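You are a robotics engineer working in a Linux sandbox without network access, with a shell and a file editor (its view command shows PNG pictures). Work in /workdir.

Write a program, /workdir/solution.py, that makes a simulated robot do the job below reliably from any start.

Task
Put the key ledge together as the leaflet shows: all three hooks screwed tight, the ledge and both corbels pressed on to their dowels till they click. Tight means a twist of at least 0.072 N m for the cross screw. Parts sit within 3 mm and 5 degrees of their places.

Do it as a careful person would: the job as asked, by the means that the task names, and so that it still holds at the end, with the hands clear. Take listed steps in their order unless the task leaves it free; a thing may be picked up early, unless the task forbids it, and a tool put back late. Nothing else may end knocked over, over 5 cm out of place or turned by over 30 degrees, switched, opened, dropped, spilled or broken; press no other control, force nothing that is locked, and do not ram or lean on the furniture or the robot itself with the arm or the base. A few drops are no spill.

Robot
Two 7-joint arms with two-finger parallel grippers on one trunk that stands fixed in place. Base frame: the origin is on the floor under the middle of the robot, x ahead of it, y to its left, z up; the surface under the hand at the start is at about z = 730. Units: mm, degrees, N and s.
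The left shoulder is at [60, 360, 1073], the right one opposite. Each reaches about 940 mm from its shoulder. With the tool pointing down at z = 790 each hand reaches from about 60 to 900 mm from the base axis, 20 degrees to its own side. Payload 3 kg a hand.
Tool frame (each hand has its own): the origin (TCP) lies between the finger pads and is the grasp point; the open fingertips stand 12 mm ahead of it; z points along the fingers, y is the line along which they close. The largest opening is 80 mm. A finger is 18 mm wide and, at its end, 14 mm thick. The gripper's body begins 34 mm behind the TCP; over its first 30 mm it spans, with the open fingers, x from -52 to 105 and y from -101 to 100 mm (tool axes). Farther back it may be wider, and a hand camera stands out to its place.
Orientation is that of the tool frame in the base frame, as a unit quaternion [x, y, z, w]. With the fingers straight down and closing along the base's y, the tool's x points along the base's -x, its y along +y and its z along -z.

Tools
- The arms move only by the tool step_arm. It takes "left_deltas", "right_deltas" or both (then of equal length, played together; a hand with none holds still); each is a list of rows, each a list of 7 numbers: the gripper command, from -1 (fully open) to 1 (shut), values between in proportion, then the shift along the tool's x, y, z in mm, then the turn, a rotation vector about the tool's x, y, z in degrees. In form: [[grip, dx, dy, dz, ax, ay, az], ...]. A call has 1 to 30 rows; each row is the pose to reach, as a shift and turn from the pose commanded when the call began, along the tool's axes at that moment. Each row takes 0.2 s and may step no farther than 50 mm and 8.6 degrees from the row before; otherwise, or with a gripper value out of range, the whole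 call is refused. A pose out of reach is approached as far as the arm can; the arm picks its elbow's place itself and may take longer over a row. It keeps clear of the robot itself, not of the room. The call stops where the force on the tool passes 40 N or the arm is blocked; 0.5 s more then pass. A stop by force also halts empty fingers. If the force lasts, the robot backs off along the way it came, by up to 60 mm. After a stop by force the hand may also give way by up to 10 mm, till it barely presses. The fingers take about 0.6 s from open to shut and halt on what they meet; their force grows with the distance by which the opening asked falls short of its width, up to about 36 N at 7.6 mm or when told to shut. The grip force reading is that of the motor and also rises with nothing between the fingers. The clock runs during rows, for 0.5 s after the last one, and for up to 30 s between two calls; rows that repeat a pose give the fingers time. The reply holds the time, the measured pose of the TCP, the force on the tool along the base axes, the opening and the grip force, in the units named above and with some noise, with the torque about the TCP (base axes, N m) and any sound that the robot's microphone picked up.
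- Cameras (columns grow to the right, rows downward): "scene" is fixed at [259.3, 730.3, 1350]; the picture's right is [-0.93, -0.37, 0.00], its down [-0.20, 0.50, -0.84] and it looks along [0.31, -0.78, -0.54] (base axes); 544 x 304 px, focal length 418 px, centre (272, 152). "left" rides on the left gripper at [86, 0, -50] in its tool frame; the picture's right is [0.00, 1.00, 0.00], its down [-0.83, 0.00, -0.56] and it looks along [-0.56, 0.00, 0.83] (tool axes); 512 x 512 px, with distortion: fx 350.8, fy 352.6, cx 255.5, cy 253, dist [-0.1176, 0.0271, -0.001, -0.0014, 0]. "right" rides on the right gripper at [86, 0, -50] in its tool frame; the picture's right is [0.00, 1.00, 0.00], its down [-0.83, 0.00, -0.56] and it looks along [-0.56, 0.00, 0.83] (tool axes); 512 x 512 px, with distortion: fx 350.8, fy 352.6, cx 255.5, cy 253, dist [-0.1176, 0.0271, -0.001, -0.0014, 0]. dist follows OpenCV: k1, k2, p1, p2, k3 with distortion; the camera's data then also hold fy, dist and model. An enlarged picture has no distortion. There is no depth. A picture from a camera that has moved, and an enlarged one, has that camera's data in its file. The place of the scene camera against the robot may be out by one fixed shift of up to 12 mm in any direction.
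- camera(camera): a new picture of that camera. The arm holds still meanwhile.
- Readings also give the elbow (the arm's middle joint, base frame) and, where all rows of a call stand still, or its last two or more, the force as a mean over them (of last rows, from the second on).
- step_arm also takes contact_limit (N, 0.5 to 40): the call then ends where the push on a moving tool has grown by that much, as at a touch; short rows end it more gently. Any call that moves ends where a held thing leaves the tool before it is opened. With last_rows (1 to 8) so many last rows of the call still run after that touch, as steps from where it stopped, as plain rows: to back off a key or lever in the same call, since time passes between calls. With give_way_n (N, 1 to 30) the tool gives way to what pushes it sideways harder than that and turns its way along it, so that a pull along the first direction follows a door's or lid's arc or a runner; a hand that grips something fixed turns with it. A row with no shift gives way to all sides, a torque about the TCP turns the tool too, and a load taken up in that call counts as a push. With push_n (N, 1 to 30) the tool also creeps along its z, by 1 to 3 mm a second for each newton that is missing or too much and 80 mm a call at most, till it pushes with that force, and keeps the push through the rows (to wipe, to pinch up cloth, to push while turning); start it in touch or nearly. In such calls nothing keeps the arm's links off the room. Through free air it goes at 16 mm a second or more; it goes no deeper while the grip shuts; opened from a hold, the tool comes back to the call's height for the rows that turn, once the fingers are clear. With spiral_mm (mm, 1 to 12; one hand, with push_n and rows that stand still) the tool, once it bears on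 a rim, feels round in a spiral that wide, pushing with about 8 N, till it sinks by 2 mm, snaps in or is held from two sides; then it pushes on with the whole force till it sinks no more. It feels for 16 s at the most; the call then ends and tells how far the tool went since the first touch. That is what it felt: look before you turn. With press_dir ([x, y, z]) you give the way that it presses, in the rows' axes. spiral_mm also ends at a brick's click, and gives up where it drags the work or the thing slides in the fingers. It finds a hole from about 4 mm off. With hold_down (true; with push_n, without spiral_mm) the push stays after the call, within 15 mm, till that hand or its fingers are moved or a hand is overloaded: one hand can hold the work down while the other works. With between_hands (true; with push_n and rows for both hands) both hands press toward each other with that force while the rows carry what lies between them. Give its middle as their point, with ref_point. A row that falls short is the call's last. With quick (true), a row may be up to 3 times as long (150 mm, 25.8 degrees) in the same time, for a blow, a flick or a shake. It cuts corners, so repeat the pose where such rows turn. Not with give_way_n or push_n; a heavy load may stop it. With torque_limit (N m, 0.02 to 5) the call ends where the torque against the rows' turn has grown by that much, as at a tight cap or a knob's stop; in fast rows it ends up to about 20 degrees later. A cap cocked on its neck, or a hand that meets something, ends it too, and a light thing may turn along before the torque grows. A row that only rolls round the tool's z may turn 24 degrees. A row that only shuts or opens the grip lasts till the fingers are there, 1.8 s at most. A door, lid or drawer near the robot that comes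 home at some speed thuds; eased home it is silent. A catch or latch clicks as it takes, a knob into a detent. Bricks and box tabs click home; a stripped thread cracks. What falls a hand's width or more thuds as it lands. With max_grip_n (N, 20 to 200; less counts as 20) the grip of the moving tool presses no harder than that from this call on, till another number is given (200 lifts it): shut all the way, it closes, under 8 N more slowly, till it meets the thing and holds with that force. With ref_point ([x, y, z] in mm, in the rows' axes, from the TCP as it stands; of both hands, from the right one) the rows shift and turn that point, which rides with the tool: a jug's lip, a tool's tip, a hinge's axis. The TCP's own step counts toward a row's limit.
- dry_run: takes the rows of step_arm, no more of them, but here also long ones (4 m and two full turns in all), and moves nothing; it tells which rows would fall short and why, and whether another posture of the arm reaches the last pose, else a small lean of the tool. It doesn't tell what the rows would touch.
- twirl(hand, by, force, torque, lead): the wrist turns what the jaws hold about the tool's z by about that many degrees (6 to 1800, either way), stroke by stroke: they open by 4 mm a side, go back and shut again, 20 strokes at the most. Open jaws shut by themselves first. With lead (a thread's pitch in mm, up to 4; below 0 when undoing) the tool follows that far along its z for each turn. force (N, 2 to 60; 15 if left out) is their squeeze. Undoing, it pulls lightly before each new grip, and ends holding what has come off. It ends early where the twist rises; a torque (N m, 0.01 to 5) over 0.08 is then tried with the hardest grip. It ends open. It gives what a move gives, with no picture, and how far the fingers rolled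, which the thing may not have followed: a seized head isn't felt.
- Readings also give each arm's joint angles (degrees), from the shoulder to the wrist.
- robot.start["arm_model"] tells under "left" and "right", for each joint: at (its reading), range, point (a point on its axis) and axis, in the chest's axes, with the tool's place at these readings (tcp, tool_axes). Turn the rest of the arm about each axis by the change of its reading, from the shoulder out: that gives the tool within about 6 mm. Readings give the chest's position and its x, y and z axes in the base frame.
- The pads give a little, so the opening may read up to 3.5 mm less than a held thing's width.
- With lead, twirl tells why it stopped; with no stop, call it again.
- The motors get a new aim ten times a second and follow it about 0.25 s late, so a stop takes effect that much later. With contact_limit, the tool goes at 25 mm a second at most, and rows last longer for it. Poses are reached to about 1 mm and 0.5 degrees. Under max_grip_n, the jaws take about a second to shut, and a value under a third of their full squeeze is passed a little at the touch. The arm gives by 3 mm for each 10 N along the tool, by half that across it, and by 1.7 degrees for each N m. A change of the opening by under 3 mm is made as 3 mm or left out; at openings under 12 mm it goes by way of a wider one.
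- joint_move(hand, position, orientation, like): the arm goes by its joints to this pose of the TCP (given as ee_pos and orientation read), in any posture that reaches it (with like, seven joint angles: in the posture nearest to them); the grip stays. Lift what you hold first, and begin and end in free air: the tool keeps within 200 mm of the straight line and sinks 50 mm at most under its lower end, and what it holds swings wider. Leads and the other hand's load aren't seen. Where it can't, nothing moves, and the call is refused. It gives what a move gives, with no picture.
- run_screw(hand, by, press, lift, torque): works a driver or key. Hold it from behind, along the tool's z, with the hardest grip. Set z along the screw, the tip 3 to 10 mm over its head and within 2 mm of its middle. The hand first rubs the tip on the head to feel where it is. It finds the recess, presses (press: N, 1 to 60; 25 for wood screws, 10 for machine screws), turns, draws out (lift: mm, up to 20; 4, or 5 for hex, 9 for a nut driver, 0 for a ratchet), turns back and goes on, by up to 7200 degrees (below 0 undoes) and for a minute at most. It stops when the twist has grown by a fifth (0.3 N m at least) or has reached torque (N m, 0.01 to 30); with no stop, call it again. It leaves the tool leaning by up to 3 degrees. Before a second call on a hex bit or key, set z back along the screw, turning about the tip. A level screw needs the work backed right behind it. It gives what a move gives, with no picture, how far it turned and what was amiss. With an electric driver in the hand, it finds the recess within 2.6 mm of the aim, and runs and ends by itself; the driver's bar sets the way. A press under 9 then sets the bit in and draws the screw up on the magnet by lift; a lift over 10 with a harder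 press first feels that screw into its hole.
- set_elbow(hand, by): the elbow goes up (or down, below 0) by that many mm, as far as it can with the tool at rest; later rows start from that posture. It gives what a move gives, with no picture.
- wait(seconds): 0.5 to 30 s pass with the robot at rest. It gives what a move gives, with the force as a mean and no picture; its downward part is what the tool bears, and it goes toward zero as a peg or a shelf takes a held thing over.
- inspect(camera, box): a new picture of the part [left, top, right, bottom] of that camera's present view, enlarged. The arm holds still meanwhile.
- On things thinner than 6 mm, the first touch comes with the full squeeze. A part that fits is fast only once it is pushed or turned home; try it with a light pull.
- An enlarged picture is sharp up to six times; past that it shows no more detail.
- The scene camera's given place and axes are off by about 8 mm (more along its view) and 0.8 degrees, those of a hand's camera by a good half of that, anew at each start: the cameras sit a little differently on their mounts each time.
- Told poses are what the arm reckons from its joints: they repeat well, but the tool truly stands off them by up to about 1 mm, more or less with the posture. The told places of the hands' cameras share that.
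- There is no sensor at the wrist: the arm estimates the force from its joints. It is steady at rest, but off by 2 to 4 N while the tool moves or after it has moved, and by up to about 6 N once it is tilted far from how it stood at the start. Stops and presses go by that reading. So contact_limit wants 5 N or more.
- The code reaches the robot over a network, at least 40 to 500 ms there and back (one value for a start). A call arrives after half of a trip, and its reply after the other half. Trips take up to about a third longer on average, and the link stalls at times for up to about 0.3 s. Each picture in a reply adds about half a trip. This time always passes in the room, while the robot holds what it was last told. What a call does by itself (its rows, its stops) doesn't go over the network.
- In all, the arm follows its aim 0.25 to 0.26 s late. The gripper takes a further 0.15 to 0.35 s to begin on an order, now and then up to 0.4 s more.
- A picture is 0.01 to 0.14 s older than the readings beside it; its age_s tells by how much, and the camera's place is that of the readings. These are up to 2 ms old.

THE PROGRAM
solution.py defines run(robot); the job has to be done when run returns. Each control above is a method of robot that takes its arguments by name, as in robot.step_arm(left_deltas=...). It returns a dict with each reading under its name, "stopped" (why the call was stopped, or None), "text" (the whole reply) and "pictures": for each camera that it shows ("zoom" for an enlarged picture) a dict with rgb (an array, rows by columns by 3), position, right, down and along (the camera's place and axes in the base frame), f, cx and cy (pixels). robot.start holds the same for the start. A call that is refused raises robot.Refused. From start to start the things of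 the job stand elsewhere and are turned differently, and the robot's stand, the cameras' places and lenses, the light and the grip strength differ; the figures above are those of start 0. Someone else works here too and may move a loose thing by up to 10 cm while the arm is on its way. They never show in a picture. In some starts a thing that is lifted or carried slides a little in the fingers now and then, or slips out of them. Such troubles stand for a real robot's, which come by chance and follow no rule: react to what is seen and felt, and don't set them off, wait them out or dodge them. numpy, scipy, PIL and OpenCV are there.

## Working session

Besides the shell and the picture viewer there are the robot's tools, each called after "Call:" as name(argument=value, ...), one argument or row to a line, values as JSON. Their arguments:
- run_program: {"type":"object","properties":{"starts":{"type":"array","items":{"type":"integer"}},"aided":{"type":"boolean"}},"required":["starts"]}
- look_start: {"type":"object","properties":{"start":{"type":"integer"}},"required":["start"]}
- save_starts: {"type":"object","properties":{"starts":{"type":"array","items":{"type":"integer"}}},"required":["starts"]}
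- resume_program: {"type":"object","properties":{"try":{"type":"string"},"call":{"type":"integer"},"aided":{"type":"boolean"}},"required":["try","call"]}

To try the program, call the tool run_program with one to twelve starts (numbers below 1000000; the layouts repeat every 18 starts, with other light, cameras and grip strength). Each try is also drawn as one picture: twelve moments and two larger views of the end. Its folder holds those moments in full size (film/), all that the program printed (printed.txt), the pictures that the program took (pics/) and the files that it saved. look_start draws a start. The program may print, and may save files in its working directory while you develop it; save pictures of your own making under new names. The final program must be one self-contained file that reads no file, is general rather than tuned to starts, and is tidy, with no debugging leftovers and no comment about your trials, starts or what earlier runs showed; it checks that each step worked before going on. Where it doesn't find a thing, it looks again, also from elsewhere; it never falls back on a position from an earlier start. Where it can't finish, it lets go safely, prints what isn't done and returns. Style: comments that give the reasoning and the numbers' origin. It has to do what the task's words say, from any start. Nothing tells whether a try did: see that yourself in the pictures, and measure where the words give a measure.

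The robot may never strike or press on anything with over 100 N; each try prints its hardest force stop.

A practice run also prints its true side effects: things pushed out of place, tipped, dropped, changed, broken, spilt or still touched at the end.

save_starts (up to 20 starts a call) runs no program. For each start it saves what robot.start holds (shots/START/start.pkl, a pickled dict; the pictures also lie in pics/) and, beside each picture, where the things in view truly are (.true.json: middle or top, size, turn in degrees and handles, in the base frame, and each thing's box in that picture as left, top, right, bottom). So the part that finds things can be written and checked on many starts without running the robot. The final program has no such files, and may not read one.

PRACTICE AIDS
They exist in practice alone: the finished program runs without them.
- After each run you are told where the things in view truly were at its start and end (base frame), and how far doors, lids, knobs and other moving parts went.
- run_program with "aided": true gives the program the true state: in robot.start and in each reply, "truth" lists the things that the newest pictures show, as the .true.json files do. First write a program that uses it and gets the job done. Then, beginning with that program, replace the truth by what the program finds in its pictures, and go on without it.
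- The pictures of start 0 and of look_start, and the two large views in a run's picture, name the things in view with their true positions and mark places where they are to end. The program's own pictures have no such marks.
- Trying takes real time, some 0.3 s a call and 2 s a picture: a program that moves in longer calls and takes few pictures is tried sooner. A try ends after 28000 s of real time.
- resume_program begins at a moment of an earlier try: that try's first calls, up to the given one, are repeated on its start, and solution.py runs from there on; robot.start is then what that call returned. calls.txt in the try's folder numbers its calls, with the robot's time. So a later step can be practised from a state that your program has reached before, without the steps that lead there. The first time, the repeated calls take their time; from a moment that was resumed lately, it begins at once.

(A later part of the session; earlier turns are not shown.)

```bash
cd /workdir && cat src/g_plan.py
```

```text
# ------------------------------------------------------------------- planning

SPARE, SNUG = 6, 2.5  # mm between each open finger and the part: as a rule, and where room is short
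RELAY_COST = 5        # of setting a part down and taking it anew, in the units of Hand.strain
# Where on the pad (tool x and z) a pinch may lie, and how much less that is liked than its middle.
PAD_SPOTS = ((0, 2, 0), (0, 5, 0.3), (0, 8, 0.8), (-6, 9, 2.5), (6, 9, 2.5))
PALM_POINTS = PALM.skin[(PALM.skin[:, 2] > -110) | (np.arange(len(PALM.skin)) % 4 == 0)]
WRIST_BALL = 62 * unit([p for p in product((-1, 0, 1), repeat=3) if any(p)])

Grasps = namedtuple('Grasps', 'tools widths costs')
Leg = namedtuple('Leg', 'hand grasp width source target last spare', defaults=[SPARE])


@cache
def grasps_of(kind):
    """The tool poses (in the part's frame) from which the hand can pinch a kind of part."""
    skin = kind.shape.skin[::1 + len(kind.shape.skin) // 500]
    found = []
    for pinch, flip, turn, (aside, depth, cost) in product(
            kind.pinches, (0,) if kind.turned else (0, 180), range(0, 360, 5 if kind.turned else 10), PAD_SPOTS):
        R = swing(Y, np.array(pinch.axis, float)) @ rot(Y, turn) @ rot(Z, flip)
        tool = frame(pinch.point - R @ (aside, 0, depth), R)
        local = apply(inv(tool), skin)
        if (all(shape.distance(local - pose[:3, 3]).min() > 0 for shape, pose in fingers_at(frame(), pinch.width + 2))
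                and PALM.distance(local).min() > 3):
            found.append((tool, pinch.width, pinch.cost + cost))
    return Grasps(*map(np.array, zip(*found)))


def finger_points(*gaps):
    return np.vstack([apply(pose, shape.skin) for gap in gaps for shape, pose in fingers_at(frame(), gap)])


def crowding(tools, width, relief, spare=SPARE):
    """How near to other things the hand comes at these poses; infinite where it would touch them."""
    fingers = apply_each(tools, finger_points(width, width + 2 * spare))
    cost = np.where(relief.room(fingers, 1) > 0.5, 0.0, np.inf)
    free = cost == 0
    fingers, palm = fingers[free], apply_each(tools[free], PALM_POINTS)
    cost[free] = (np.where(relief.room(palm, 4) > 2, 0, np.inf) + np.clip(2 - relief.room(palm, 9) / 6, 0, 2)
                  + 2 * (relief.room(fingers, 4) < 0.5) + np.clip(1 - relief.room(fingers, 1) / 2.5, 0, 1))
    return cost


def twins(kind, pose):
    """The poses in which a part is the same to the hand as in this one."""
    if not kind.turned:
        return [pose]
    standing = abs(pose[2, 2]) > 0.8
    level = spun(pose, Y if standing else np.cross(pose[:3, 2], Z))
    # Rolled by 12 degrees about a lying part, the gripper's body clears things that are 20 mm taller on one side.
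    turns = range(0, 360, 15) if standing else np.add.outer((0, 180), (0, -12, 12) if kind is DRIVERS else 0).ravel()
    return [level @ frame(R=rot(Z, turn)) for turn in turns]


class Station:
    """A place of a part, with what each grasp costs each hand there and the best of its poses for that."""

    def __init__(self, kind, poses, hands, relief, fuss=lambda tools: 0):
        grasps = grasps_of(kind)
        self.poses = np.array(poses)
        tools = self.poses[:, None] @ grasps.tools
        costs = np.full((len(hands),) + tools.shape[:2], np.inf)
        down = tools[..., 2, 2] < 0
        costs[:, down] = [hand.strain(tools[down]) + fuss(tools[down]) for hand in hands]
        for width in set(grasps.widths):
            chosen = (costs.min(axis=0) < np.inf) & (grasps.widths == width)
            costs[:, chosen] += crowding(tools[chosen], width, relief)
        for cost, hand in zip(costs, hands):
            wrists = hand.wrist(tools[cost < np.inf])[0]
            cost[cost < np.inf] += np.where(relief.room(wrists[:, None] + WRIST_BALL, 9) > 10, 0, np.inf)
        self.costs, self.choice = costs.min(axis=1), costs.argmin(axis=1)

    def pose(self, h, g):
        return self.poses[self.choice[h, g]]


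def alike(kind, a, b):
    turn = angle(a[:3, 2], b[:3, 2]) if kind.turned else turn_between(a, b)
    return turn < 20 and np.linalg.norm((a - b)[:3, 3]) < 30


def steady_rests(kind):
    return kind.rests[:{HOOKS: 4, CORBELS: 4, SCREWS: 2}.get(kind, 1)]


def relays(kind, spots, hands, relief, been):
    """Stations at which a part can be set down to take it anew."""
    for spot, rest in product(spots, steady_rests(kind)):
        for yaw in [0] if kind.turned and abs(rest[2]) == 1 else range(0, 360, 30):
            pose = relief.lay(kind.shape, spot, resting(rest, yaw))
            if not any(alike(kind, pose, other) for other in been):
                # Where the fingers meet the ground first, a broad part may drop the last 3 mm.
                yield Station(kind, twins(kind, pose if kind.turned else shifted(pose, 3 * Z)), hands, relief)


def legs(kind, start, goal, hands, stops):
    """First legs of the ways from start to goal, the best first. stops() gives the
    relays, which are worked out only if there is no easy direct way."""
    grasps = grasps_of(kind)
    stations, onward = [goal], goal.costs[None]
    if (start.costs + grasps.costs + goal.costs).min() > RELAY_COST + 3:
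        stations += stops()
        costs = np.array([station.costs for station in stations])
        rest = np.r_[0, np.full(len(stations) - 1, np.inf)]  # of the way on from each station
        for _ in range(3):
            best = (costs + rest[:, None, None]).min(axis=0)
            rest[1:] = RELAY_COST + (costs[1:] + grasps.costs + best).min(axis=(1, 2))
        onward = costs + rest[:, None, None]
    totals = start.costs + grasps.costs + onward.min(axis=0)
    for h, g in zip(*np.unravel_index(np.argsort(totals, axis=None), totals.shape)):
        if totals[h, g] == np.inf:
            return
        station = stations[onward[:, h, g].argmin()]
        yield Leg(hands[h], grasps.tools[g], grasps.widths[g], start.pose(h, g), station.pose(h, g), station is goal)


def rough_legs(part, spots, hands, relief):
    """Where no proper grasp is free, the fingers come down close beside the part from any two sides.
    They take it to a free spot and tip it toward a steady rest there. It may turn as they close."""
    kind, skin = part.kind, apply(part.pose, part.shape.skin)
    centre = apply(part.pose, DRIVER_BALANCE * Z if kind is DRIVERS else kind.shape.middle)
    down = max((part.pose[:3, :3] @ unit(rest) for rest in steady_rests(kind)), key=lambda down: -down[2])
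    tip = 0 if kind.turned else min(angle(down, -Z), 50)
    targets = np.array([relief.lay(kind.shape, spot, rot(Z, yaw) @ rot(np.cross(down, -Z), tip) @ part.pose[:3, :3])
                        for spot in spots for yaw in range(0, 360, 30)]).reshape(-1, 4, 4)
    offers = []
    for yaw, lean, aside, depth in product(range(0, 360, 15), (0, -20, 20), (0, -5, 5), (0.82, 0.65)):
        tool = frame(centre, upright(yaw, lean)) @ frame(aside * X)
        local = apply(inv(tool), skin)
        local = local[np.abs(local[:, 0]) < 10]  # what comes between the fingers
        (_, left, top), (_, right, bottom) = local.min(axis=0), local.max(axis=0)
        tool = tool @ frame((0, (left + right) / 2, top + min(depth * (bottom - top), 22) - FINGERTIP))
        width, grasp = right - left, inv(part.pose) @ tool
        cost = crowding(tool[None], width, relief, SNUG)[0] + width / 10 + abs(aside) / 5 - 10 * depth
        for hand in hands if cost < np.inf and width + 2 * SNUG < 78 and len(targets) else ():
            ends = hand.strain(targets @ grasp)
            offers.append((cost + hand.strain(tool) + ends.min(), Leg(hand, grasp, width, part.pose, targets[ends.argmin()], False, SNUG)))
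    yield from (leg for cost, leg in sorted(offers, key=lambda offer: offer[0]) if cost < np.inf)


MOST_MISSING = 45


def end_tools(middles):
    """For tool poses midway along the ledge: those of the left and the right hand, shut, 6 mm off its ends."""
    return [middles @ frame(side * (LEDGE_END + 14 + 6) * Y) for side in (1, -1)]


def roll_of(ledge):
    return np.degrees(np.arctan2(ledge[0, 2], ledge[2, 2]))


def end_presses(ledge, lean):
    """Tool poses (in the ledge's frame) with that lean in which shut fingers lie flat on its end, each with its cost and the
    middle of what it presses on. Only a finger's last 18 mm are flat on the back. It presses best just above the middle."""
    flat, slope, palm = (np.mgrid[-x:x:7j, 0:1, a:b:7j].reshape(3, -1).T for x, a, b in ((8, -6, 11), (10.5, -34, -9), (24, -44, -31)))
    R = ledge[:3, :3].T @ upright(heading(ledge[:, 1]) - 90, lean)
    for x in range(-16, 17, 2):
        offers = []
        for grasp in (frame((x, 0, z), R) for z in range(30, 67, 4)):
            pressed = apply(grasp, flat)[LEDGE.distance(apply(grasp, flat)) < 0]
            if len(pressed) > 0.3 * len(flat) and LEDGE.distance(apply(grasp, np.vstack([slope, palm]))).min() > 0:
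                offers.append((np.linalg.norm(pressed.mean(axis=0) - 46 * Z) / 6 - 6 * len(pressed) / len(flat), grasp, pressed.mean(axis=0)))
        yield from sorted(offers, key=lambda offer: offer[0])[:1]


def tipped_over_edge(ledge, roll):
    tipped = rolled(ledge, roll)
    return shifted(tipped, apply(ledge - tipped, LEDGE.corners[apply(tipped, LEDGE.corners)[:, 2].argmin()]))


def squeezes(ledge, targets, hands, relief):
    """Ways in which both hands can press on the ledge's ends and bring it to one of the targets, the best first. Each is a
    target and three tool poses midway along the ledge: at the outset, where its lowest edge lands, and where it has tipped
    over that edge. That tipping, in which it turns between the fingers, makes up for what the wrists can't do of the roll."""
    def effort(middles):
        return sum(hand.strain(tools) + crowding(tools, 0, relief, 0) for hand, tools in zip(hands, end_tools(np.array(middles)))) / 3

    offers = []
    for cost, grasp, pressed in (press for lean in range(-35, 61, 5) for press in end_presses(ledge, lean)):
        cost += effort([ledge @ grasp])[0]
        for target in targets if cost < np.inf else ():
            missing = np.arange(-MOST_MISSING, MOST_MISSING + 1, 5)
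            landings = np.array([tipped_over_edge(target, turn) for turn in missing])
            ends = [shifted(landed @ grasp, apply(target - landed, pressed)) for landed in landings]
            costs = cost + np.abs(missing) / 5 + (effort(landings @ grasp) + effort(ends)) / 2
            offers += [(costs[n], target, (ledge @ grasp, landings[n] @ grasp, ends[n])) for n in np.argsort(costs)[:2]]
    return [(target, way) for cost, target, way in sorted(offers, key=lambda offer: offer[0]) if cost < np.inf]
```

```bash
cd /workdir && cat src/i_carry.py
```

```text
# ------------------------------------------------------------------- carrying

SQUEEZE = 14  # N between the hands; the ledge weighs about 3


def way_out(tool):
    """Up, as far as the pads allow: a part slides from between them without touching."""
    return unit(Z - tool[2, 1] * tool[:3, 1])


def squared(hold, grasp):
    """Closing pads centre a part and turn its pinched faces flat to them."""
    pinch = hold @ grasp
    return frame(pinch[:3, 3] * (1, 0, 1), swing(pinch[:3, 1], Y) @ pinch[:3, :3]) @ inv(grasp)


class Porter(Scout):
    """Picks parts up and sets them down."""

    def __init__(self, robot):
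        super().__init__(robot)
        self.leg = None   # the last one begun
        self.failed = []  # legs that ended in trouble

    def station(self, part, pose, **options):
        return Station(part.kind, twins(part.kind, pose), self.hands, self.bench.relief(part), **options)

    def next_leg(self, part, goal, been):
        """The best first leg of a part's way to a station that the arm can really do; not back to where it has been."""
        relief = self.bench.relief(part)
        poses = twins(part.kind, part.pose)
        if part.kind is LEDGES:
            # Between its chocks the ledge can tip toward the robot by 10 degrees, which brings the wrist 40 mm nearer.
            back = unit(np.cross(Z, part.pose[:3, 1]) * np.sign(part.pose[1, 1]))
            foot = frame(part.pose[:3, 3] + 8 * back)
            poses += [foot @ frame(R=rot(np.cross(Z, back), tip)) @ inv(foot) @ part.pose for tip in (5, 10)]
        start = Station(part.kind, poses, self.hands, relief, lambda tools: 8 * np.abs(tools[:, 2, 1]))
        spots = self.bench.free_spots(part)
        stops = lambda: list(relays(part.kind, spots, self.hands, relief, been))
        return self.reachable(part, legs(part.kind, start, goal, self.hands, stops), rough_legs(part, spots, self.hands, relief))

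    def is_like_failed(self, leg):
        tool = leg.source @ leg.grasp
        return any(other.hand is leg.hand and turn_between(tool, other.source @ other.grasp) < 15
                   and np.linalg.norm((tool - other.source @ other.grasp)[:3, 3]) < 40 for other in self.failed)

    def reachable(self, part, *offers):
        """The first of the legs on offer that isn't like a failed one and that its arm can do."""
        for offer in offers:
            for leg in islice(filterfalse(self.is_like_failed, islice(offer, 600)), 60):
                source, target = leg.source @ leg.grasp, leg.target @ leg.grasp
                if leg.hand.can_reach(shifted(source, 70 * Z), source, shifted(source, 70 * Z), shifted(target, 70 * Z), target):
                    DEBUG('leg', leg.hand.name, leg.last, leg.spare, leg.width, lean_of(source), lean_of(target), leg.grasp[:3, 3])
                    self.make_way(leg.hand)
                    return leg
                DEBUG('unreachable', leg.hand.name)
        self.failed, part.lost = [], part.seat is None  # a new look may show that it lies otherwise
        raise Trouble(f'no grasp is free for the {part.kind.name}')

    def grip(self, part, leg):
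        """Takes hold of a part as planned. Gives False if it lies too differently for that plan."""
        hand, before = leg.hand, part.pose
        tool = leg.source @ leg.grasp
        hand.open()
        self.travel(hand, shifted(tool, max(45, 0.4 * part.shape.size) * way_out(tool) - 20 * tool[:3, 2]))
        match = self.sight(hand, part, before, [4, 4, 0.7, 1, 1, 4] if self.is_level(part) else [4, 4, 1.5, 3, 3, 4])
        if match.share < 0.55:
            part.lost = True
            raise Trouble(f"the {part.kind.name} isn't where it was")
        part.pose = spun(match.pose, before[:3, 1]) if part.kind.turned else match.pose
        if self.is_level(part):
            part.pose = self.levelled(part)
        change = part.pose @ inv(before)
        if np.linalg.norm((change @ tool - tool)[:3, 3]) > 4 or turn_between(part.pose, before) > 6:
            return False
        tool = change @ tool
        tipped = angle(leg.source[:3, 2], before[:3, 2]) > 1
        hand.open(leg.width + 2 * leg.spare + 24 * tipped)
        hand.move(shifted(tool, 30 * way_out(tool)), step=25)
        hand.trim(shifted(tool, 30 * way_out(tool)), 0.6, 2)
        if hand.touch(-30 * way_out(tool), 8, 4) and hand.pose[2, 3] - tool[2, 3] > 2:
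            raise Trouble(f'the fingers met something beside the {part.kind.name}')
        gap = hand.shut()
        width = leg.width if leg.spare == SPARE else max(gap, 6)
        hand.load, hand.leg = part, leg._replace(source=change @ leg.source, width=width)
        hand.hold = squared(inv(hand.pose) @ hand.leg.source, leg.grasp)
        DEBUG('gripped', hand.name, hand.gap, leg.width, hand.pose[:3, 3] - tool[:3, 3], 'lean', lean_of(tool), hand.read('force'))
        if not hand.holding:
            raise Trouble(f"the fingers didn't get the {part.kind.name}")
        return True

    def levelled(self, part):
        """The part's pose, tipped to the nearest of its rests."""
        down = max((part.pose[:3, :3] @ unit(rest) for rest in part.kind.rests), key=lambda down: -down[2])
        if part.kind.turned and abs(part.pose[2, 2]) < 0.8:
            return part.pose
        middle = frame(apply(part.pose, part.shape.middle))
        return middle @ frame(R=swing(down, -Z)) @ inv(middle) @ part.pose

    def is_level(self, part):
        return turn_between(part.pose, self.levelled(part)) < 4

    def fetch(self, part, goal):
        """Gets a part into a hand from which it can go to a station, setting it down on the way if need be."""
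        been = []
        for _ in range(7):
            been.append(part.pose)
            leg = self.leg = self.next_leg(part, goal, been)
            if self.grip(part, leg):
                self.back_off(leg.hand, 25)
                if leg.last:
                    return leg.hand
                self.put(leg.hand, leg.target, measure=leg.spare == SPARE)
                if leg.spare != SPARE:
                    self.look_round(part)
        raise Trouble(f"the {part.kind.name} couldn't be turned as needed")

    def measure_load(self, hand):
        """A load may have slid or turned between the pads."""
        part = hand.load
        if not hand.holding:
            raise Trouble(f'the {part.kind.name} is no longer in the hand')
        view = hand.zoom(apply(hand.pose @ hand.hold, part.shape.corners), 12)
        fitted = lambda start: refine([view], part.shape, start, [2, 0.3, 2, 0.5, 3, 0.5], FINE + (0.4,), about=view.tool)
        match = fitted(view.tool @ hand.hold)
        if match.share < 0.93:
            # The lines that lie along the pads fit even after a slide, so a fair share proves little.
            poses = [view.tool @ frame(R=rot(Y, turn)) @ hand.hold for turn in np.arange(-7, 8) * min(5, 350 / part.shape.size)]
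            slid = fitted(search([view], part.shape, poses, grid(14, 1, view.tool[:3, [0, 2]].T), 1.5))
            if slid.share > match.share + 0.08 and slid.length > 0.7 * match.length:
                match = slid
        hold = inv(view.tool) @ match.pose
        DEBUG('load', part.kind.name, (hold @ inv(hand.hold))[:3, 3], turn_vector(hold @ inv(hand.hold)), match.share, hand.gap, view=view, show=[(part.shape, match.pose)])
        if match.share < (0.5 if part.kind in (LEDGES, DRIVERS) else 0.68):
            raise Trouble(f"the {part.kind.name} doesn't sit in the hand as it should")
        # The camera looks along the ledge and sees neither end, so it tells only a large slide.
        if part.kind is not LEDGES or turn_between(hold, hand.hold) > 3 or abs((hold @ inv(hand.hold))[2, 3]) > 3:
            hand.hold = spun(hold, hand.hold[:3, 1]) if part.kind.turned else hold

    def release(self, hand, height=60):
        part = hand.load
        part.pose = hand.pose @ hand.hold
        hand.open(hand.leg.width + 2 * SPARE)
        hand.load = None
        self.back_off(hand, height)

    def put(self, hand, target, measure=True):
        """Sets the load down on the table, by touch."""
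        part = hand.load
        self.travel(hand, shifted(target @ inv(hand.hold), 28 * Z))
        if measure:
            self.measure_load(hand)
            hand.move(shifted(target @ inv(hand.hold), 28 * Z))
        if not hand.touch(-21 * Z, 7, 3):
            hand.touch(-14 * Z, 5, 0.7)
        DEBUG('put', part.kind.name, (hand.pose @ hand.hold - target)[:3, 3], hand.read('force'))
        self.release(hand)
        part.pose = self.bench.ground().settle(part.shape, self.levelled(part))

    def set_down(self, hand, wished):
        """Puts the load down as wished. If this hand can't do that, it goes to a free spot, or else straight down."""
        part, relief = hand.load, self.bench.relief(hand.load)
        elsewhere = (relief.lay(part.shape, spot, rot(Z, yaw) @ wished[:3, :3])
                     for spot in self.bench.free_spots(part) for yaw in range(0, 360, 30))
        for places in ([wished], elsewhere):
            poses = np.array([twin for place in places for twin in twins(part.kind, place)]).reshape(-1, 4, 4)
            tools = poses @ inv(hand.hold)
            costs = hand.strain(tools) + np.minimum(crowding(tools, hand.leg.width, relief), 10)
            for n in np.argsort(costs)[:6]:
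                if costs[n] < np.inf and hand.can_reach(shifted(tools[n], 70 * Z), tools[n]):
                    return self.put(hand, poses[n], measure=part.kind is DRIVERS)
        return self.put(hand, relief.settle(part.shape, hand.pose @ hand.hold), measure=False)

    # ---- with both hands

    def play_both(self, start, poses, **options):
        """Moves both hands as one body with a frame that goes from start through the poses."""
        rows = {}
        for hand in self.hands:
            own = frame(start[:3, 3], hand.aim[:3, :3])
            steps = [inv(own) @ pose @ inv(start) @ own for pose in poses]
            rows[hand.name + '_deltas'] = [[hand.grip] + step[:3, 3].tolist() + turn_vector(step).tolist() for step in steps]
        reply = self.right.call('step_arm', ref_point=apply(inv(self.right.aim), start[:3, 3]).tolist(), **rows, **options)
        for hand in self.hands:
            hand.aim = hand.pose
        DEBUG('both', reply['stopped'], self.left.pose[:3, 3], self.right.pose[:3, 3], (self.left.pose + self.right.pose)[:3, 3] / 2 - poses[-1][:3, 3], self.left.read('force'), self.right.read('force'))
        return reply['stopped']

    def ledge_ways(self, ledge, rolls):
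        """Ways for both hands to take the ledge to the free front of the table: its pose there and their middle's poses."""
        bench = self.bench
        relief = bench.relief(ledge)
        for roll in rolls:
            # Lying, it needs room for leaning hands; standing, it also fits between the back board and the chocks.
            reach = grid(250, 5) * (0.36 if roll > 0 else 0.15, 1, 0)
            spots = apply(bench.mat, [(x, y, 0) for y in (0, -60, 60) for x in range(-200, -300, -15)])
            spots = [min(spots, key=lambda spot: (relief.height(spot + reach) > bench.mat[2, 3] - 5).sum())]
            targets = [relief.lay(LEDGE, spot, rot(Z, heading(bench.mat[:, 0])) @ rot(Y, roll))
                       for spot in spots + ([] if roll else [apply(bench.mat, 85 * X)])]
            targets = [target for target in targets if apply(target, LEDGE.corners)[:, 2].min() < bench.mat[2, 3] + 2]
            for target, (start, landed, tipped) in squeezes(ledge.pose, targets, self.hands, relief)[:60]:
                # Even if it swings between the hands, the ledge passes over what lies between here and there.
                way = [start[:3, 3] + t * (landed - start)[:3, 3] + grid(240, 8) * (0.2, 1, 0) for t in np.linspace(0, 1, 9)]
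                level = min(relief.height(np.array(way)).max(), bench.mat[2, 3] + 75) + 65
                up, over = (frame(np.r_[pose[:2, 3], level], pose[:3, :3]) for pose in (start, landed))
                stops = np.array([up, start, up, over, landed, tipped])
                if all(hand.can_reach(*tools) for hand, tools in zip(self.hands, end_tools(stops))):
                    yield target, stops[1:]

    def turn_ledge(self, ledge, rolls):
        """Both hands press on the ledge's ends, and set it down with the first of the rolls that they can give it."""
        target, stops = next(self.ledge_ways(ledge, rolls), (None, None))
        if target is None:
            raise Trouble("the hands can't get at the ledge's ends")
        start = stops[0]
        DEBUG('squeeze', (inv(ledge.pose) @ start)[:3, 3], attitude(start)[0], attitude(stops[-1])[0], roll_of(target), target[:3, 3], (stops[-1] - stops[-2])[:3, 3])
        for hand, tool in zip(self.hands, end_tools(start)):
            hand.shut()
            self.travel(hand, shifted(tool, 45 * Z))
            hand.raise_elbow()
            hand.move(shifted(tool, 30 * Z))
            if hand.touch(-30 * Z, 8, 4) and hand.pose[2, 3] - tool[2, 3] > 3:
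                raise Trouble('the fingers met something beside the ledge')
            hand.move(tool @ frame(-4 * hand.side * Y))
        ledge.lost = True
        self.squeeze_rows(*stops)
        ledge.pose = target
        for hand in self.hands:
            hand.move(hand.aim @ frame(12 * hand.side * Y), step=6)
        for hand in self.hands:
            self.back_off(hand)
            hand.open()
        self.look_round(ledge)

    def squeeze_rows(self, start, up, over, landed, tipped):
        stops = [start, shifted(start, 8 * Z), up, over, shifted(landed, 8 * Z), shifted(landed, -2 * Z), shifted(tipped, -2 * Z)]
        poses = [start] * 4
        for a, b, step in zip(stops, stops[1:], (9, 45, 45, 45, 5.1, 6)):
            poses += line(a, b, step, ROW_DEGREES)
        self.play_both(start, poses, between_hands=True, push_n=SQUEEZE)

    def stand_up(self, ledge):
        """One hand can't stand a lying ledge up, for a finger would end under its foot. Where the
        two can't tip far enough at once, they first lay it flat where there is more room."""
        for _ in range(3):
            if ledge.lost:
                break
            if angle(ledge.pose[:3, 2], Z) < 25:
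                return
            self.turn_ledge(ledge, (0, np.copysign(90, ledge.pose[0, 2])))
        raise Trouble("the ledge doesn't stand up")
```

```bash
cd /workdir && cat src/j_job.py
```

```text
# -------------------------------------------------------------------- the job

SCREW_TORQUE = 0.15
PRESS_FORCE = 28     # push fits take 24 N at the most
MOST_STEPS, MOST_TURNS = 50, 7  # the job has 14 steps; the rest is for trying again
HANDLE_GRASP = frame((0, 0, DRIVER_BALANCE), rot(Y, -90))
BUTT_GRASP = frame((0, 0, DRIVER_BUTT + 33), rot(Z, 180))  # the butt rests against the palm

HOOK_SEATS = [frame((x, y, BOARD_TOP - POCKET_DEPTH)) for x, y in POCKETS]
SCREW_SEATS = [frame(hole) for hole in SCREW_HOLES]
SEATS = {HOOKS: HOOK_SEATS, SCREWS: SCREW_SEATS, CORBELS: [frame((*seat, BOARD_TOP)) for seat in CORBEL_SEATS],
         LEDGES: [frame((*LEDGE_SEAT, BOARD_TOP))]}


def handover_pose(worker):
    """Of the screwdriver between the hands: its butt points up toward the hand that works it."""
    z = unit((0, -worker.side, -1))
    y = -worker.side * X
    return frame((520, -80 * worker.side, 890) - DRIVER_BALANCE * z, np.array([np.cross(y, z), y, z]).T)


def crookedness(tools, place, kind):
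    """A push fit goes home only under a straight push: from an upright hand, midway between the dowels."""
    return (lean_of(tools) / 25) ** 2 + (np.linalg.norm((tools - place)[:, :2, 3], axis=1) / (kind.shape.size / 8)) ** 2


class Job(Porter):

    def __init__(self, robot):
        super().__init__(robot)
        self.tight = set()
        self.focus = None  # the part being worked on
        self.driver_home = None
        self.driver_out = False
        self.silent = {}   # parts that were pressed on without a click, and how often they were pressed again

    def parts(self, kind):
        return [part for part in self.bench.parts if part.kind is kind]

    def on_seat(self, kind, seat):
        return next((part for part in self.parts(kind)
                     if part.seat is not None and np.linalg.norm((part.seat - seat)[:2, 3]) < 10), None)

    # ---- mounting

    def next_part(self, kind, turn):
        """A loose part and a free seat. Both are paired from left to right, which keeps the ways short."""
        loose = sorted((part for part in self.parts(kind) if part.seat is None and not part.lost),
                       key=lambda part: -part.pose[1, 3])
        seats = [seat for seat in SEATS[kind] if not self.on_seat(kind, seat)]
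        if not loose:
            raise Trouble(f'no loose {kind.name} is in sight')
        return loose[turn % len(loose)], seats[turn % len(loose)]

    def bring(self, part, seat, hover):
        """Fetches a part and holds it near its seat, shifted by hover (board axes).
        Gives the hand, and the seat with the turn that suits it."""
        bench = self.bench
        self.focus = part

        def fuss(tools):
            """An upright hand sees the seat best and presses straightest. From
            behind a hook's curl the camera sees neither its plate nor its hole."""
            if part.kind in (CORBELS, LEDGES):
                return crookedness(tools, bench.board @ seat, part.kind)
            return np.where(tools[:, :3, 0] @ bench.board[:3, 0] < 0, np.inf, (lean_of(tools) / 25) ** 2)

        hand = self.fetch(part, self.station(part, bench.board @ seat, fuss=fuss))
        seat = spun(seat, (inv(bench.board) @ hand.leg.target)[:3, 1])
        tool = lambda shift: bench.board @ shifted(seat, shift) @ inv(hand.hold)
        self.travel(hand, tool(hover + 20 * Z))
        views = []
        for stop in (hover, hover * Z):
            views.append(hand.picture())
            self.locate_board(views, apply(bench.board, seat[:3, 3]))
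            self.measure_load(hand)
            if bench.relief(part).room(apply(tool(0 * Z), finger_points(hand.gap))) < -1 or lean_of(tool(0 * Z)) > 60:
                raise Trouble(f'the {part.kind.name} has slid too far in the fingers')
            hand.move(shifted(tool(stop), Z * max(hand.aim[2, 3] - tool(stop)[2, 3], 0)), tool(stop), step=12, settle=3)
        return hand, seat

    def lower(self, hand, target, start, end, step=0.7):
        """Lets the load down on its target from height start till it touches; gives its height then."""
        tool = target @ inv(hand.hold)
        hand.move(shifted(tool, start * Z), step=8)
        hand.trim(tool)
        miss = hand.pose[:3, 3] - tool[:3, 3]
        hand.touch((end - start) * Z, 5, step)
        hand.call('wait', seconds=0.5)
        DEBUG('lowered', miss, hand.pose[:3, 3] - tool[:3, 3], hand.read('force'))
        return hand.pose[2, 3] - tool[2, 3]

    def misfit(self, hand, part, seat, slack):
        """The pose of a part against its seat, as the hand sees it from where it is and from a side."""
        bench = self.bench
        views, middle = [], apply(bench.board @ seat, part.shape.middle)
        swung = [(frame(middle, rot(Z, turn)) @ frame(-middle) @ hand.aim, turn) for turn in (75, -75, 50, -50, 25, -25)]
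        swung = [tool for tool, turn in sorted(swung, key=lambda pair: hand.strain(pair[0]) - abs(pair[1]) / 15)]
        for tool in [None, *islice((tool for tool in swung if next(self.routes(hand, tool), None)), 1)]:
            if tool is not None:
                self.travel(hand, tool)
            self.locate_board([hand.picture()], middle)
            view = hand.zoom(apply(bench.board @ seat, part.shape.corners), 12)
            view.tool = inv(bench.board) @ view.tool  # the arm's error differs between the two
            views.append(view)
        others = [(shape, inv(bench.board) @ pose) for shape, pose in bench.solids(part)]
        match = max((refine(views, part.shape, start, slack, reaches, others)
                     for start, reaches in ((seat, FINE[1:]), (shifted(seat, 2 * Z), (4,) + FINE))), key=lambda match: match.share)
        DEBUG('misfit', part.kind.name, (inv(seat) @ match.pose)[:3, 3], turn_vector(inv(seat) @ match.pose), match.share, view=views[-1], show=[(part.shape, match.pose)])
        part.pose, part.lost = bench.board @ match.pose, match.share < 0.6
        if part.lost:
            raise Trouble(f"the {part.kind.name} isn't at its seat")
        return inv(seat) @ match.pose

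    def mount_hook(self, turn):
        """The pocket is only 0.6 mm larger than the hook all round. So the hook goes in tipped, its lowest
        corner about 2 mm from both walls; it is slid into the pocket's corner and then falls flat."""
        hook, seat = self.next_part(HOOKS, turn)
        side = np.copysign(1, hook.pose[1, 3])  # the hand leans toward its own shoulder
        corner, inward = np.array([-HOOK_END, side * HOOK_SIDE, 0]), np.array([1.7, -side * 1.4, 0])
        tipped = lambda share: seat @ frame(corner + share * inward, rot(Y, -6) @ rot(X, -side * 10)) @ frame(-corner)
        hand, _ = self.bring(hook, tipped(1), 14 * Z)
        for share in (1, 1.9, 2.8):
            height = self.lower(hand, self.bench.board @ tipped(share), 6, -3)
            if height < 0.7 * POCKET_DEPTH:
                break
            hand.move(shifted(hand.aim, 3 * Z))
        hand.move(shifted(self.bench.board @ tipped(-0.9) @ inv(hand.hold), height * Z), step=1)
        self.release(hand, 45)
        misfit = self.misfit(hand, hook, seat, (2, 2, 2, 4, 4, 3))
        # With one end on the rim it would be tipped by 3.6 degrees.
        if misfit[2, 3] > 1.9 or angle(misfit[:3, 2], Z) > 1.8 or np.linalg.norm(misfit[:2, 3]) > 2:
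            raise Trouble("the hook isn't down in its pocket")
        hook.seat = seat

    def hole_seen(self, hand, seat):
        """The seat of a screw as the hook's hole shows it, for the hook has some play in its pocket."""
        bench = self.bench
        hook = self.on_seat(HOOKS, seat @ frame(-HOOK_HOLE * np.linalg.inv(seat[:3, :3]) @ X))
        place = bench.place_of(hook)
        view = hand.zoom(apply(place, box_corners((-6, 24), (-9, 9), (0, HOOK_PLATE))), 8)
        others = [(hand.load.shape, view.tool @ hand.hold)] if hand.load else []
        match = refine([view], HOOK, place, [1.5, 1.5, 0.5, 0.2, 0.2, 1], FINE[1:] + (0.4,), others)
        DEBUG('hole', (match.pose - place)[:3, 3], match.share, view=view, show=[(HOOK, match.pose)] + others)
        if match.share < 0.5:
            hook.pose, hook.seat = place, None
            raise Trouble('a hook has left its pocket')
        hole = (HOOK_HOLE, 0, HOOK_PLATE)
        return shifted(bench.board @ seat, apply(match.pose, hole) - apply(place, hole)), view

    def insert_screw(self, turn):
        screw, seat = self.next_part(SCREWS, turn)
        hand, seat = self.bring(screw, seat, (SCREW_DROP + 10) * Z)
        target, _ = self.hole_seen(hand, seat)
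        for _ in range(5):
            if self.lower(hand, target, SCREW_DROP + 3, -4) < SCREW_DROP - 6:
                break
            # The tip stands on the plate. As both are at one height, one picture tells how far it is from the hole.
            self.measure_load(hand)
            hole, view = self.hole_seen(hand, seat)
            tip = apply(view.tool, hand.hold[:3, 3])
            seen = view.on_level(view.project(tip), hole[2, 3] + SCREW_DROP)[0]
            target = shifted(hole, (tip - seen) * (1, 1, 0))
            DEBUG('tip', seen - hole[:3, 3])
            self.back_off(hand, 4)
        else:
            raise Trouble("the screw doesn't find its hole")
        self.release(hand, 45)
        misfit = self.misfit(hand, screw, seat, (1, 1, 2, 1, 1, 0.01))
        if np.linalg.norm(misfit[:2, 3]) > 3 or misfit[2, 3] > 4:
            raise Trouble("the screw isn't in its hole")
        screw.seat = seat

    def press(self, hand, force, way=24):
        hand.play([shifted(hand.aim, -k * Z) for k in range(1, way + 1)], contact_limit=force)

    def press_on(self, kind, turn):
        """Presses a corbel or the ledge on to its dowels till it clicks."""
        part, seat = self.next_part(kind, turn)
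        if kind is LEDGES:
            self.focus = part
            self.stand_up(part)
        # The ledge passes the corbels with 1 mm to spare, so it comes in from behind.
        hand, seat = self.bring(part, seat, (DOWEL_HEIGHT + 8) * Z + 14 * X * (kind is LEDGES))
        target, clicks = self.bench.board @ seat, hand.clicks
        height = lambda: (hand.pose @ hand.hold - target)[2, 3]
        if self.lower(hand, target, DOWEL_HEIGHT + 3, -1, 1.2) > DOWEL_HEIGHT / 2:
            self.press(hand, PRESS_FORCE / 2)  # the dowels' tapered ends draw the loose board into line
            DEBUG('nudged', height())
        if height() > DOWEL_HEIGHT / 2:
            hand.play([hand.aim] * 3, push_n=PRESS_FORCE, spiral_mm=6, press_dir=list(hand.aim[:3, :3].T @ -Z))
            DEBUG('spiralled', height())
        if hand.clicks == clicks and height() > DOWEL_HEIGHT / 2:
            raise Trouble(f"the {kind.name} doesn't find its dowels")
        if hand.clicks == clicks:
            self.press(hand, PRESS_FORCE)
        DEBUG('pressed', (hand.pose @ hand.hold - target)[:3, 3], hand.read('force'), hand.clicks - clicks)
        self.release(hand, 45)
        if hand.clicks == clicks:
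            misfit = self.misfit(hand, part, seat, (2, 2, 3, 2, 2, 2))
            if misfit[2, 3] > 4.5 or abs(misfit[0, 3]) > 3 or turn_between(misfit, frame()) > 4:
                raise Trouble(f"the {kind.name} isn't on its dowels")
            self.silent[part] = 0
        part.seat = seat

    def press_home(self, part, turn):
        """Takes a new, straight grip on a part that sits on its dowels without having clicked, and presses harder."""
        self.focus, place = part, self.bench.place_of(part)
        self.silent[part] += 1
        part.pose = place
        station = self.station(part, place, fuss=lambda tools: 4 * crookedness(tools, place, part.kind))
        leg = self.leg = self.reachable(part, legs(part.kind, station, station, self.hands, list))
        hand, clicks = leg.hand, leg.hand.clicks
        if not self.grip(part, leg):
            raise Trouble(f"the {part.kind.name} isn't at its seat")
        try:
            self.press(hand, PRESS_FORCE + 3 * self.silent[part])
        finally:
            self.release(hand, 45)
        DEBUG('pressed home', hand.clicks - clicks)
        if hand.clicks > clicks:
            del self.silent[part]

    # ---- the screwdriver

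    def hand_over(self, giver, taker, worker):
        """Passes the screwdriver between a hand that holds it by the side and the worker, which holds it from behind."""
        driver, place = giver.load, handover_pose(worker)
        grasp, giver_grasp = (BUTT_GRASP, HANDLE_GRASP) if taker is worker else (HANDLE_GRASP, BUTT_GRASP)
        self.park(taker)
        spin = spun(place, (place @ giver_grasp)[:3, 1] * np.sign(giver.hold[1, 1]))
        self.travel(giver, spin @ inv(giver.hold))
        self.measure_load(giver)
        giver.move(spin @ inv(giver.hold))
        taker.open()
        taker.move(place @ grasp @ frame(-160 * Z), place @ grasp @ frame(-70 * Z), settle=3)
        pose = spun(giver.pose @ giver.hold, place[:3, 1])
        view = taker.zoom(apply(pose, DRIVER.corners))
        match = refine([view], DRIVER, pose, [2, 2, 2, 1, 1, 1], (4,) + FINE, giver.body)
        DEBUG('handover', (match.pose - pose)[:3, 3], angle(match.pose[:3, 2], pose[:3, 2]), match.share, view=view, show=[(DRIVER, match.pose)])
        if match.share < 0.45 or not giver.holding:
            raise Trouble("the screwdriver isn't seen in the other hand")
        pose = spun(match.pose, place[:3, 1])
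        tool = pose @ grasp
        taker.move(tool @ frame(-40 * Z), step=15)
        taker.touch(40 * tool[:3, 2], 10, 4)
        DEBUG('taker at', (inv(tool) @ taker.pose)[:3, 3])
        taker.shut()
        taker.load, taker.leg = driver, giver.leg._replace(hand=taker, grasp=grasp, width=32)
        taker.hold = squared(inv(taker.pose) @ pose, grasp)
        DEBUG('taken', taker.gap, taker.read('force'), giver.read('force'))
        if not taker.holding:
            taker.load = None
            raise Trouble("the other hand didn't get the screwdriver")
        giver.open(60)
        giver.load = None
        giver.move(giver.aim @ frame(-110 * Z), step=25)
        self.park(giver)

    def driving_pose(self, hand, tip, point, twist=0):
        """The upright tool pose that puts the bit's tip (tool frame) at a point. The camera
        looks from the side, where no hook hides the screw."""
        tool = min((frame(point - upright(yaw) @ tip, upright(yaw)) for yaw in (-90, 90)), key=hand.strain)
        return frame(point, rot(Z, twist)) @ frame(-point) @ tool

    def take_driver(self):
        """Has the screwdriver put into the hand that reaches all screws best, and gives that hand."""
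        driver = self.focus = self.parts(DRIVERS)[0]
        holder = next((hand for hand in self.hands if hand.load is driver), None)
        self.driver_out = True
        if holder and holder.hold[2, 2] > 0.9:
            # Each stint of turning tips the handle a little farther between the pads; a new grip sets it straight.
            if np.linalg.norm(apply(holder.hold, DRIVER_TIP * Z)[:2]) > 4.5:
                self.hand_over(holder, self.other(holder), holder)
                self.hand_over(self.other(holder), holder, holder)
            return holder
        heads = [apply(self.bench.board, seat[:3, 3]) + SCREW_LENGTH * Z for seat in SCREW_SEATS]
        tip = (DRIVER_TIP - BUTT_GRASP[2, 3]) * Z
        # The right hand picks the screwdriver up, so the left gets it with less ado.
        worker = min(self.hands, key=lambda hand: (hand is self.right) * 1.0 + max(
            hand.strain(self.driving_pose(hand, tip, head + 20 * Z)) for head in heads))
        giver = self.other(worker)
        if not holder:
            if driver.lost:
                raise Trouble("the screwdriver isn't in sight")
            if self.driver_home is None:
                self.driver_home = driver.pose
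            place = handover_pose(worker)
            across = (place @ HANDLE_GRASP)[:3, :3]
            goal = Station(DRIVERS, [place], self.hands, self.bench.relief(driver), lambda tools: np.where(
                np.einsum('nij,ij->n', tools[:, :3, :3], across) > 1 + 2 * np.cos(np.radians(11)), 0, np.inf))
            goal.costs[self.hands.index(worker)] = np.inf
            holder = self.fetch(driver, goal)
        self.hand_over(holder, worker, worker)
        return worker

    def aim_driver(self, hand, seat, twist):
        """Sets the tip 8.5 mm over a seated screw's head; the head stands up to 5 mm higher."""
        bench = self.bench
        tip = lambda: apply(hand.hold, DRIVER_TIP * Z)
        over = lambda place, height, twist=0: self.driving_pose(
            hand, tip(), place[:3, 3] + Z * (SCREW_DROP + 4 + height), twist)
        self.travel(hand, over(bench.board @ seat, 45))
        self.measure_load(hand)
        self.locate_board([hand.picture()], apply(bench.board, seat[:3, 3]))
        hand.move(over(bench.board @ seat, 45), over(bench.board @ seat, 24), step=15, settle=3)
        place, view = self.hole_seen(hand, seat)
        hook = bench.board @ frame(seat[:3, 3] + (-HOOK_HOLE, 0, SCREW_DROP - HOOK_PLATE))
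        match = max((refine([view], SCREW, shifted(place, -sunk * Z), [0.5, 0.5, 1.5, 0.5, 0.5, 0.01], FINE[2:] + (0.3,),
                            [(HOOK, hook), (BOARD, bench.board), (DRIVER, view.tool @ hand.hold)])
                     for sunk in (0, 2.5, 5)), key=lambda match: match.share)
        DEBUG('head', (match.pose - place)[:3, 3], match.share, 'tip', tip(), view=view, show=[(SCREW, match.pose)])
        if match.share < 0.5:
            screw = self.on_seat(SCREWS, seat)
            screw.pose, screw.seat, screw.lost = place, None, True
            raise Trouble('a screw has left its hole')
        tool = over(place, 8.5, twist)
        hand.move(over(place, 24, twist), tool, step=8)
        hand.trim(tool)

    def tighten(self, turn):
        """A screw takes six turns, and one stint of run_screw makes about two. Each stint
        starts at another angle, as the bit is slow to find the recess from some."""
        n = next(n for n in range(len(SCREW_SEATS)) if n not in self.tight)
        for stint in range(9):
            hand = self.take_driver()
            self.make_way(hand)
            self.aim_driver(hand, SCREW_SEATS[n], 22 * (stint % 3))
            reply = hand.call('run_screw', hand=hand.name, by=7200, press=10, lift=4, torque=SCREW_TORQUE)
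            hand.aim = hand.pose
            tip = apply(inv(self.bench.board @ SCREW_SEATS[n]) @ hand.pose @ hand.hold, DRIVER_TIP * Z)
            DEBUG('driven', tip, attitude(hand.pose))
            hand.move(shifted(hand.aim, 30 * Z), step=6)
            hand.raise_elbow()
            # The twist must have risen with the head down on the plate; the bit then ends 2 mm over the plate.
            if 'twist has' in reply['text'] and tip[2] < SCREW_DROP + 4:
                self.tight.add(n)
                return
            if reply['stopped']:
                DEBUG('odd stop', reply['stopped'])
        raise Trouble("the screw doesn't get tight")

    def return_driver(self, turn):
        driver = self.focus = self.parts(DRIVERS)[0]
        home = self.driver_home
        hand = next((hand for hand in self.hands if hand.load is driver), None)
        if hand and hand.hold[2, 2] > 0.9:
            self.hand_over(hand, self.other(hand), hand)
            hand = self.other(hand)
        if hand:
            self.set_down(hand, home)
        elif driver.lost:
            raise Trouble("the screwdriver isn't in sight")
        at_home = lambda: np.linalg.norm((driver.pose - home)[:3, 3]) < 20 and angle(driver.pose[:3, 2], home[:3, 2]) < 12
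        if not at_home():
            hand = self.fetch(driver, self.station(driver, home))
            self.put(hand, hand.leg.target)
        if hand:
            match = self.sight(hand, driver, driver.pose, [4, 4, 1.5, 3, 3, 4])
            driver.pose, driver.lost = match.pose, match.share < 0.5
        if driver.lost or not at_home():
            raise Trouble("the screwdriver isn't back in its place")
        self.driver_out = False

    # ---- the order of things

    def to_do(self):
        """What is left, in the leaflet's order, as pairs of words and the step that does one piece of it."""
        if self.bench is None or not self.bench.parts:
            return [('find the kit and put it together', lambda turn: self.survey())]
        loose = lambda kind: sum(part.seat is None for part in self.parts(kind))
        steps = [(loose(HOOKS), f'set {loose(HOOKS)} hook(s) into the pockets', self.mount_hook),
                 (loose(SCREWS), f'put {loose(SCREWS)} screw(s) in', self.insert_screw),
                 (len(self.tight) < 3, f'tighten {3 - len(self.tight)} screw(s)', self.tighten),
                 *((tries < 3, f'press a {part.kind.name} home', partial(self.press_home, part))
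                   for part, tries in self.silent.items()),
                 (loose(CORBELS), f'press {loose(CORBELS)} corbel(s) on', partial(self.press_on, CORBELS)),
                 (loose(LEDGES), 'press the ledge on', partial(self.press_on, LEDGES))]
        steps = [(words, step) for left, words, step in steps if left]
        if self.driver_out:
            steps.insert(int(bool(steps) and steps[0][1] == self.tighten), ('put the screwdriver back', self.return_driver))
        return steps

    def free_hands(self):
        """Gets the hands away from the work, and puts back what they hold but for the screwdriver."""
        for hand in self.hands:
            hand.aim = hand.pose
            part = hand.load
            if part and not hand.holding:
                part.pose, part.lost, hand.load = hand.pose @ hand.hold, True, None
            if not hand.load and hand.gap < 70:
                hand.open(max(hand.gap, hand.leg.width if hand.leg else 0) + 8)
            if hand.pose[2, 3] < self.bench.mat[2, 3] + 130:
                with suppress(Trouble):
                    self.back_off(hand, 30 if hand.load else 60)
                hand.aim = hand.pose
        for hand in self.hands:
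            if hand.load and hand.load.kind is not DRIVERS:
                self.set_down(hand, hand.leg.source)

    def recover(self, turn):
        """Frees the hands and looks at the bench again."""
        self.free_hands()
        for part in self.bench.parts:
            if (part.lost or part is self.focus) and part.pose is not None and all(hand.load is not part for hand in self.hands):
                self.look_round(part)
        if any(part.lost for part in self.bench.parts):
            self.look_everywhere(turn)
        for screw, seat in product(self.parts(SCREWS), SCREW_SEATS):  # it may have fallen into its hole
            if (screw.seat is None and not screw.lost and not self.on_seat(SCREWS, seat) and screw.pose[2, 2] > 0.95
                    and np.linalg.norm((screw.pose - self.bench.board @ seat)[:3, 3]) < 4):
                screw.seat = seat

    def work(self):
        """Does step after step. After a trouble it looks round and tries again, in another way if there is one."""
        turn = 0
        for _ in range(MOST_STEPS):
            if turn > MOST_TURNS or not self.to_do():
                break
            try:
                if turn and self.bench and self.bench.parts:
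                    self.recover(turn)
                self.leg = None
                self.to_do()[0][1](turn)
                turn, self.failed = 0, []
                DEBUG('DONE', self.to_do()[0][0] if self.to_do() else 'all')
            except Exception as trouble:
                print(f'Trouble: {trouble}.')
                DEBUG('TROUBLE', trouble, trouble=trouble)
                turn += 1
                if self.leg and not (isinstance(trouble, Slip) and turn < 3):  # a slip is seldom the grasp's fault
                    self.failed.append(self.leg)

    def clear_away(self):
        """Leaves the hands empty and clear of the work, whether the job is done or not."""
        if self.bench is None:
            return
        for _ in range(3):
            with suppress(Exception):
                self.free_hands()
                if any(hand.load for hand in self.hands):
                    self.return_driver(0)
                for hand in self.hands:
                    self.park(hand)
                return


def run(robot):
    job = Job(robot)
    job.work()
    job.clear_away()
    left = [words for words, _ in job.to_do()] + [f'no click was heard from a {part.kind.name}' for part in job.silent]
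    print('Not done: ' + '; '.join(left) + '.' if left else 'The key ledge is put together.')
```

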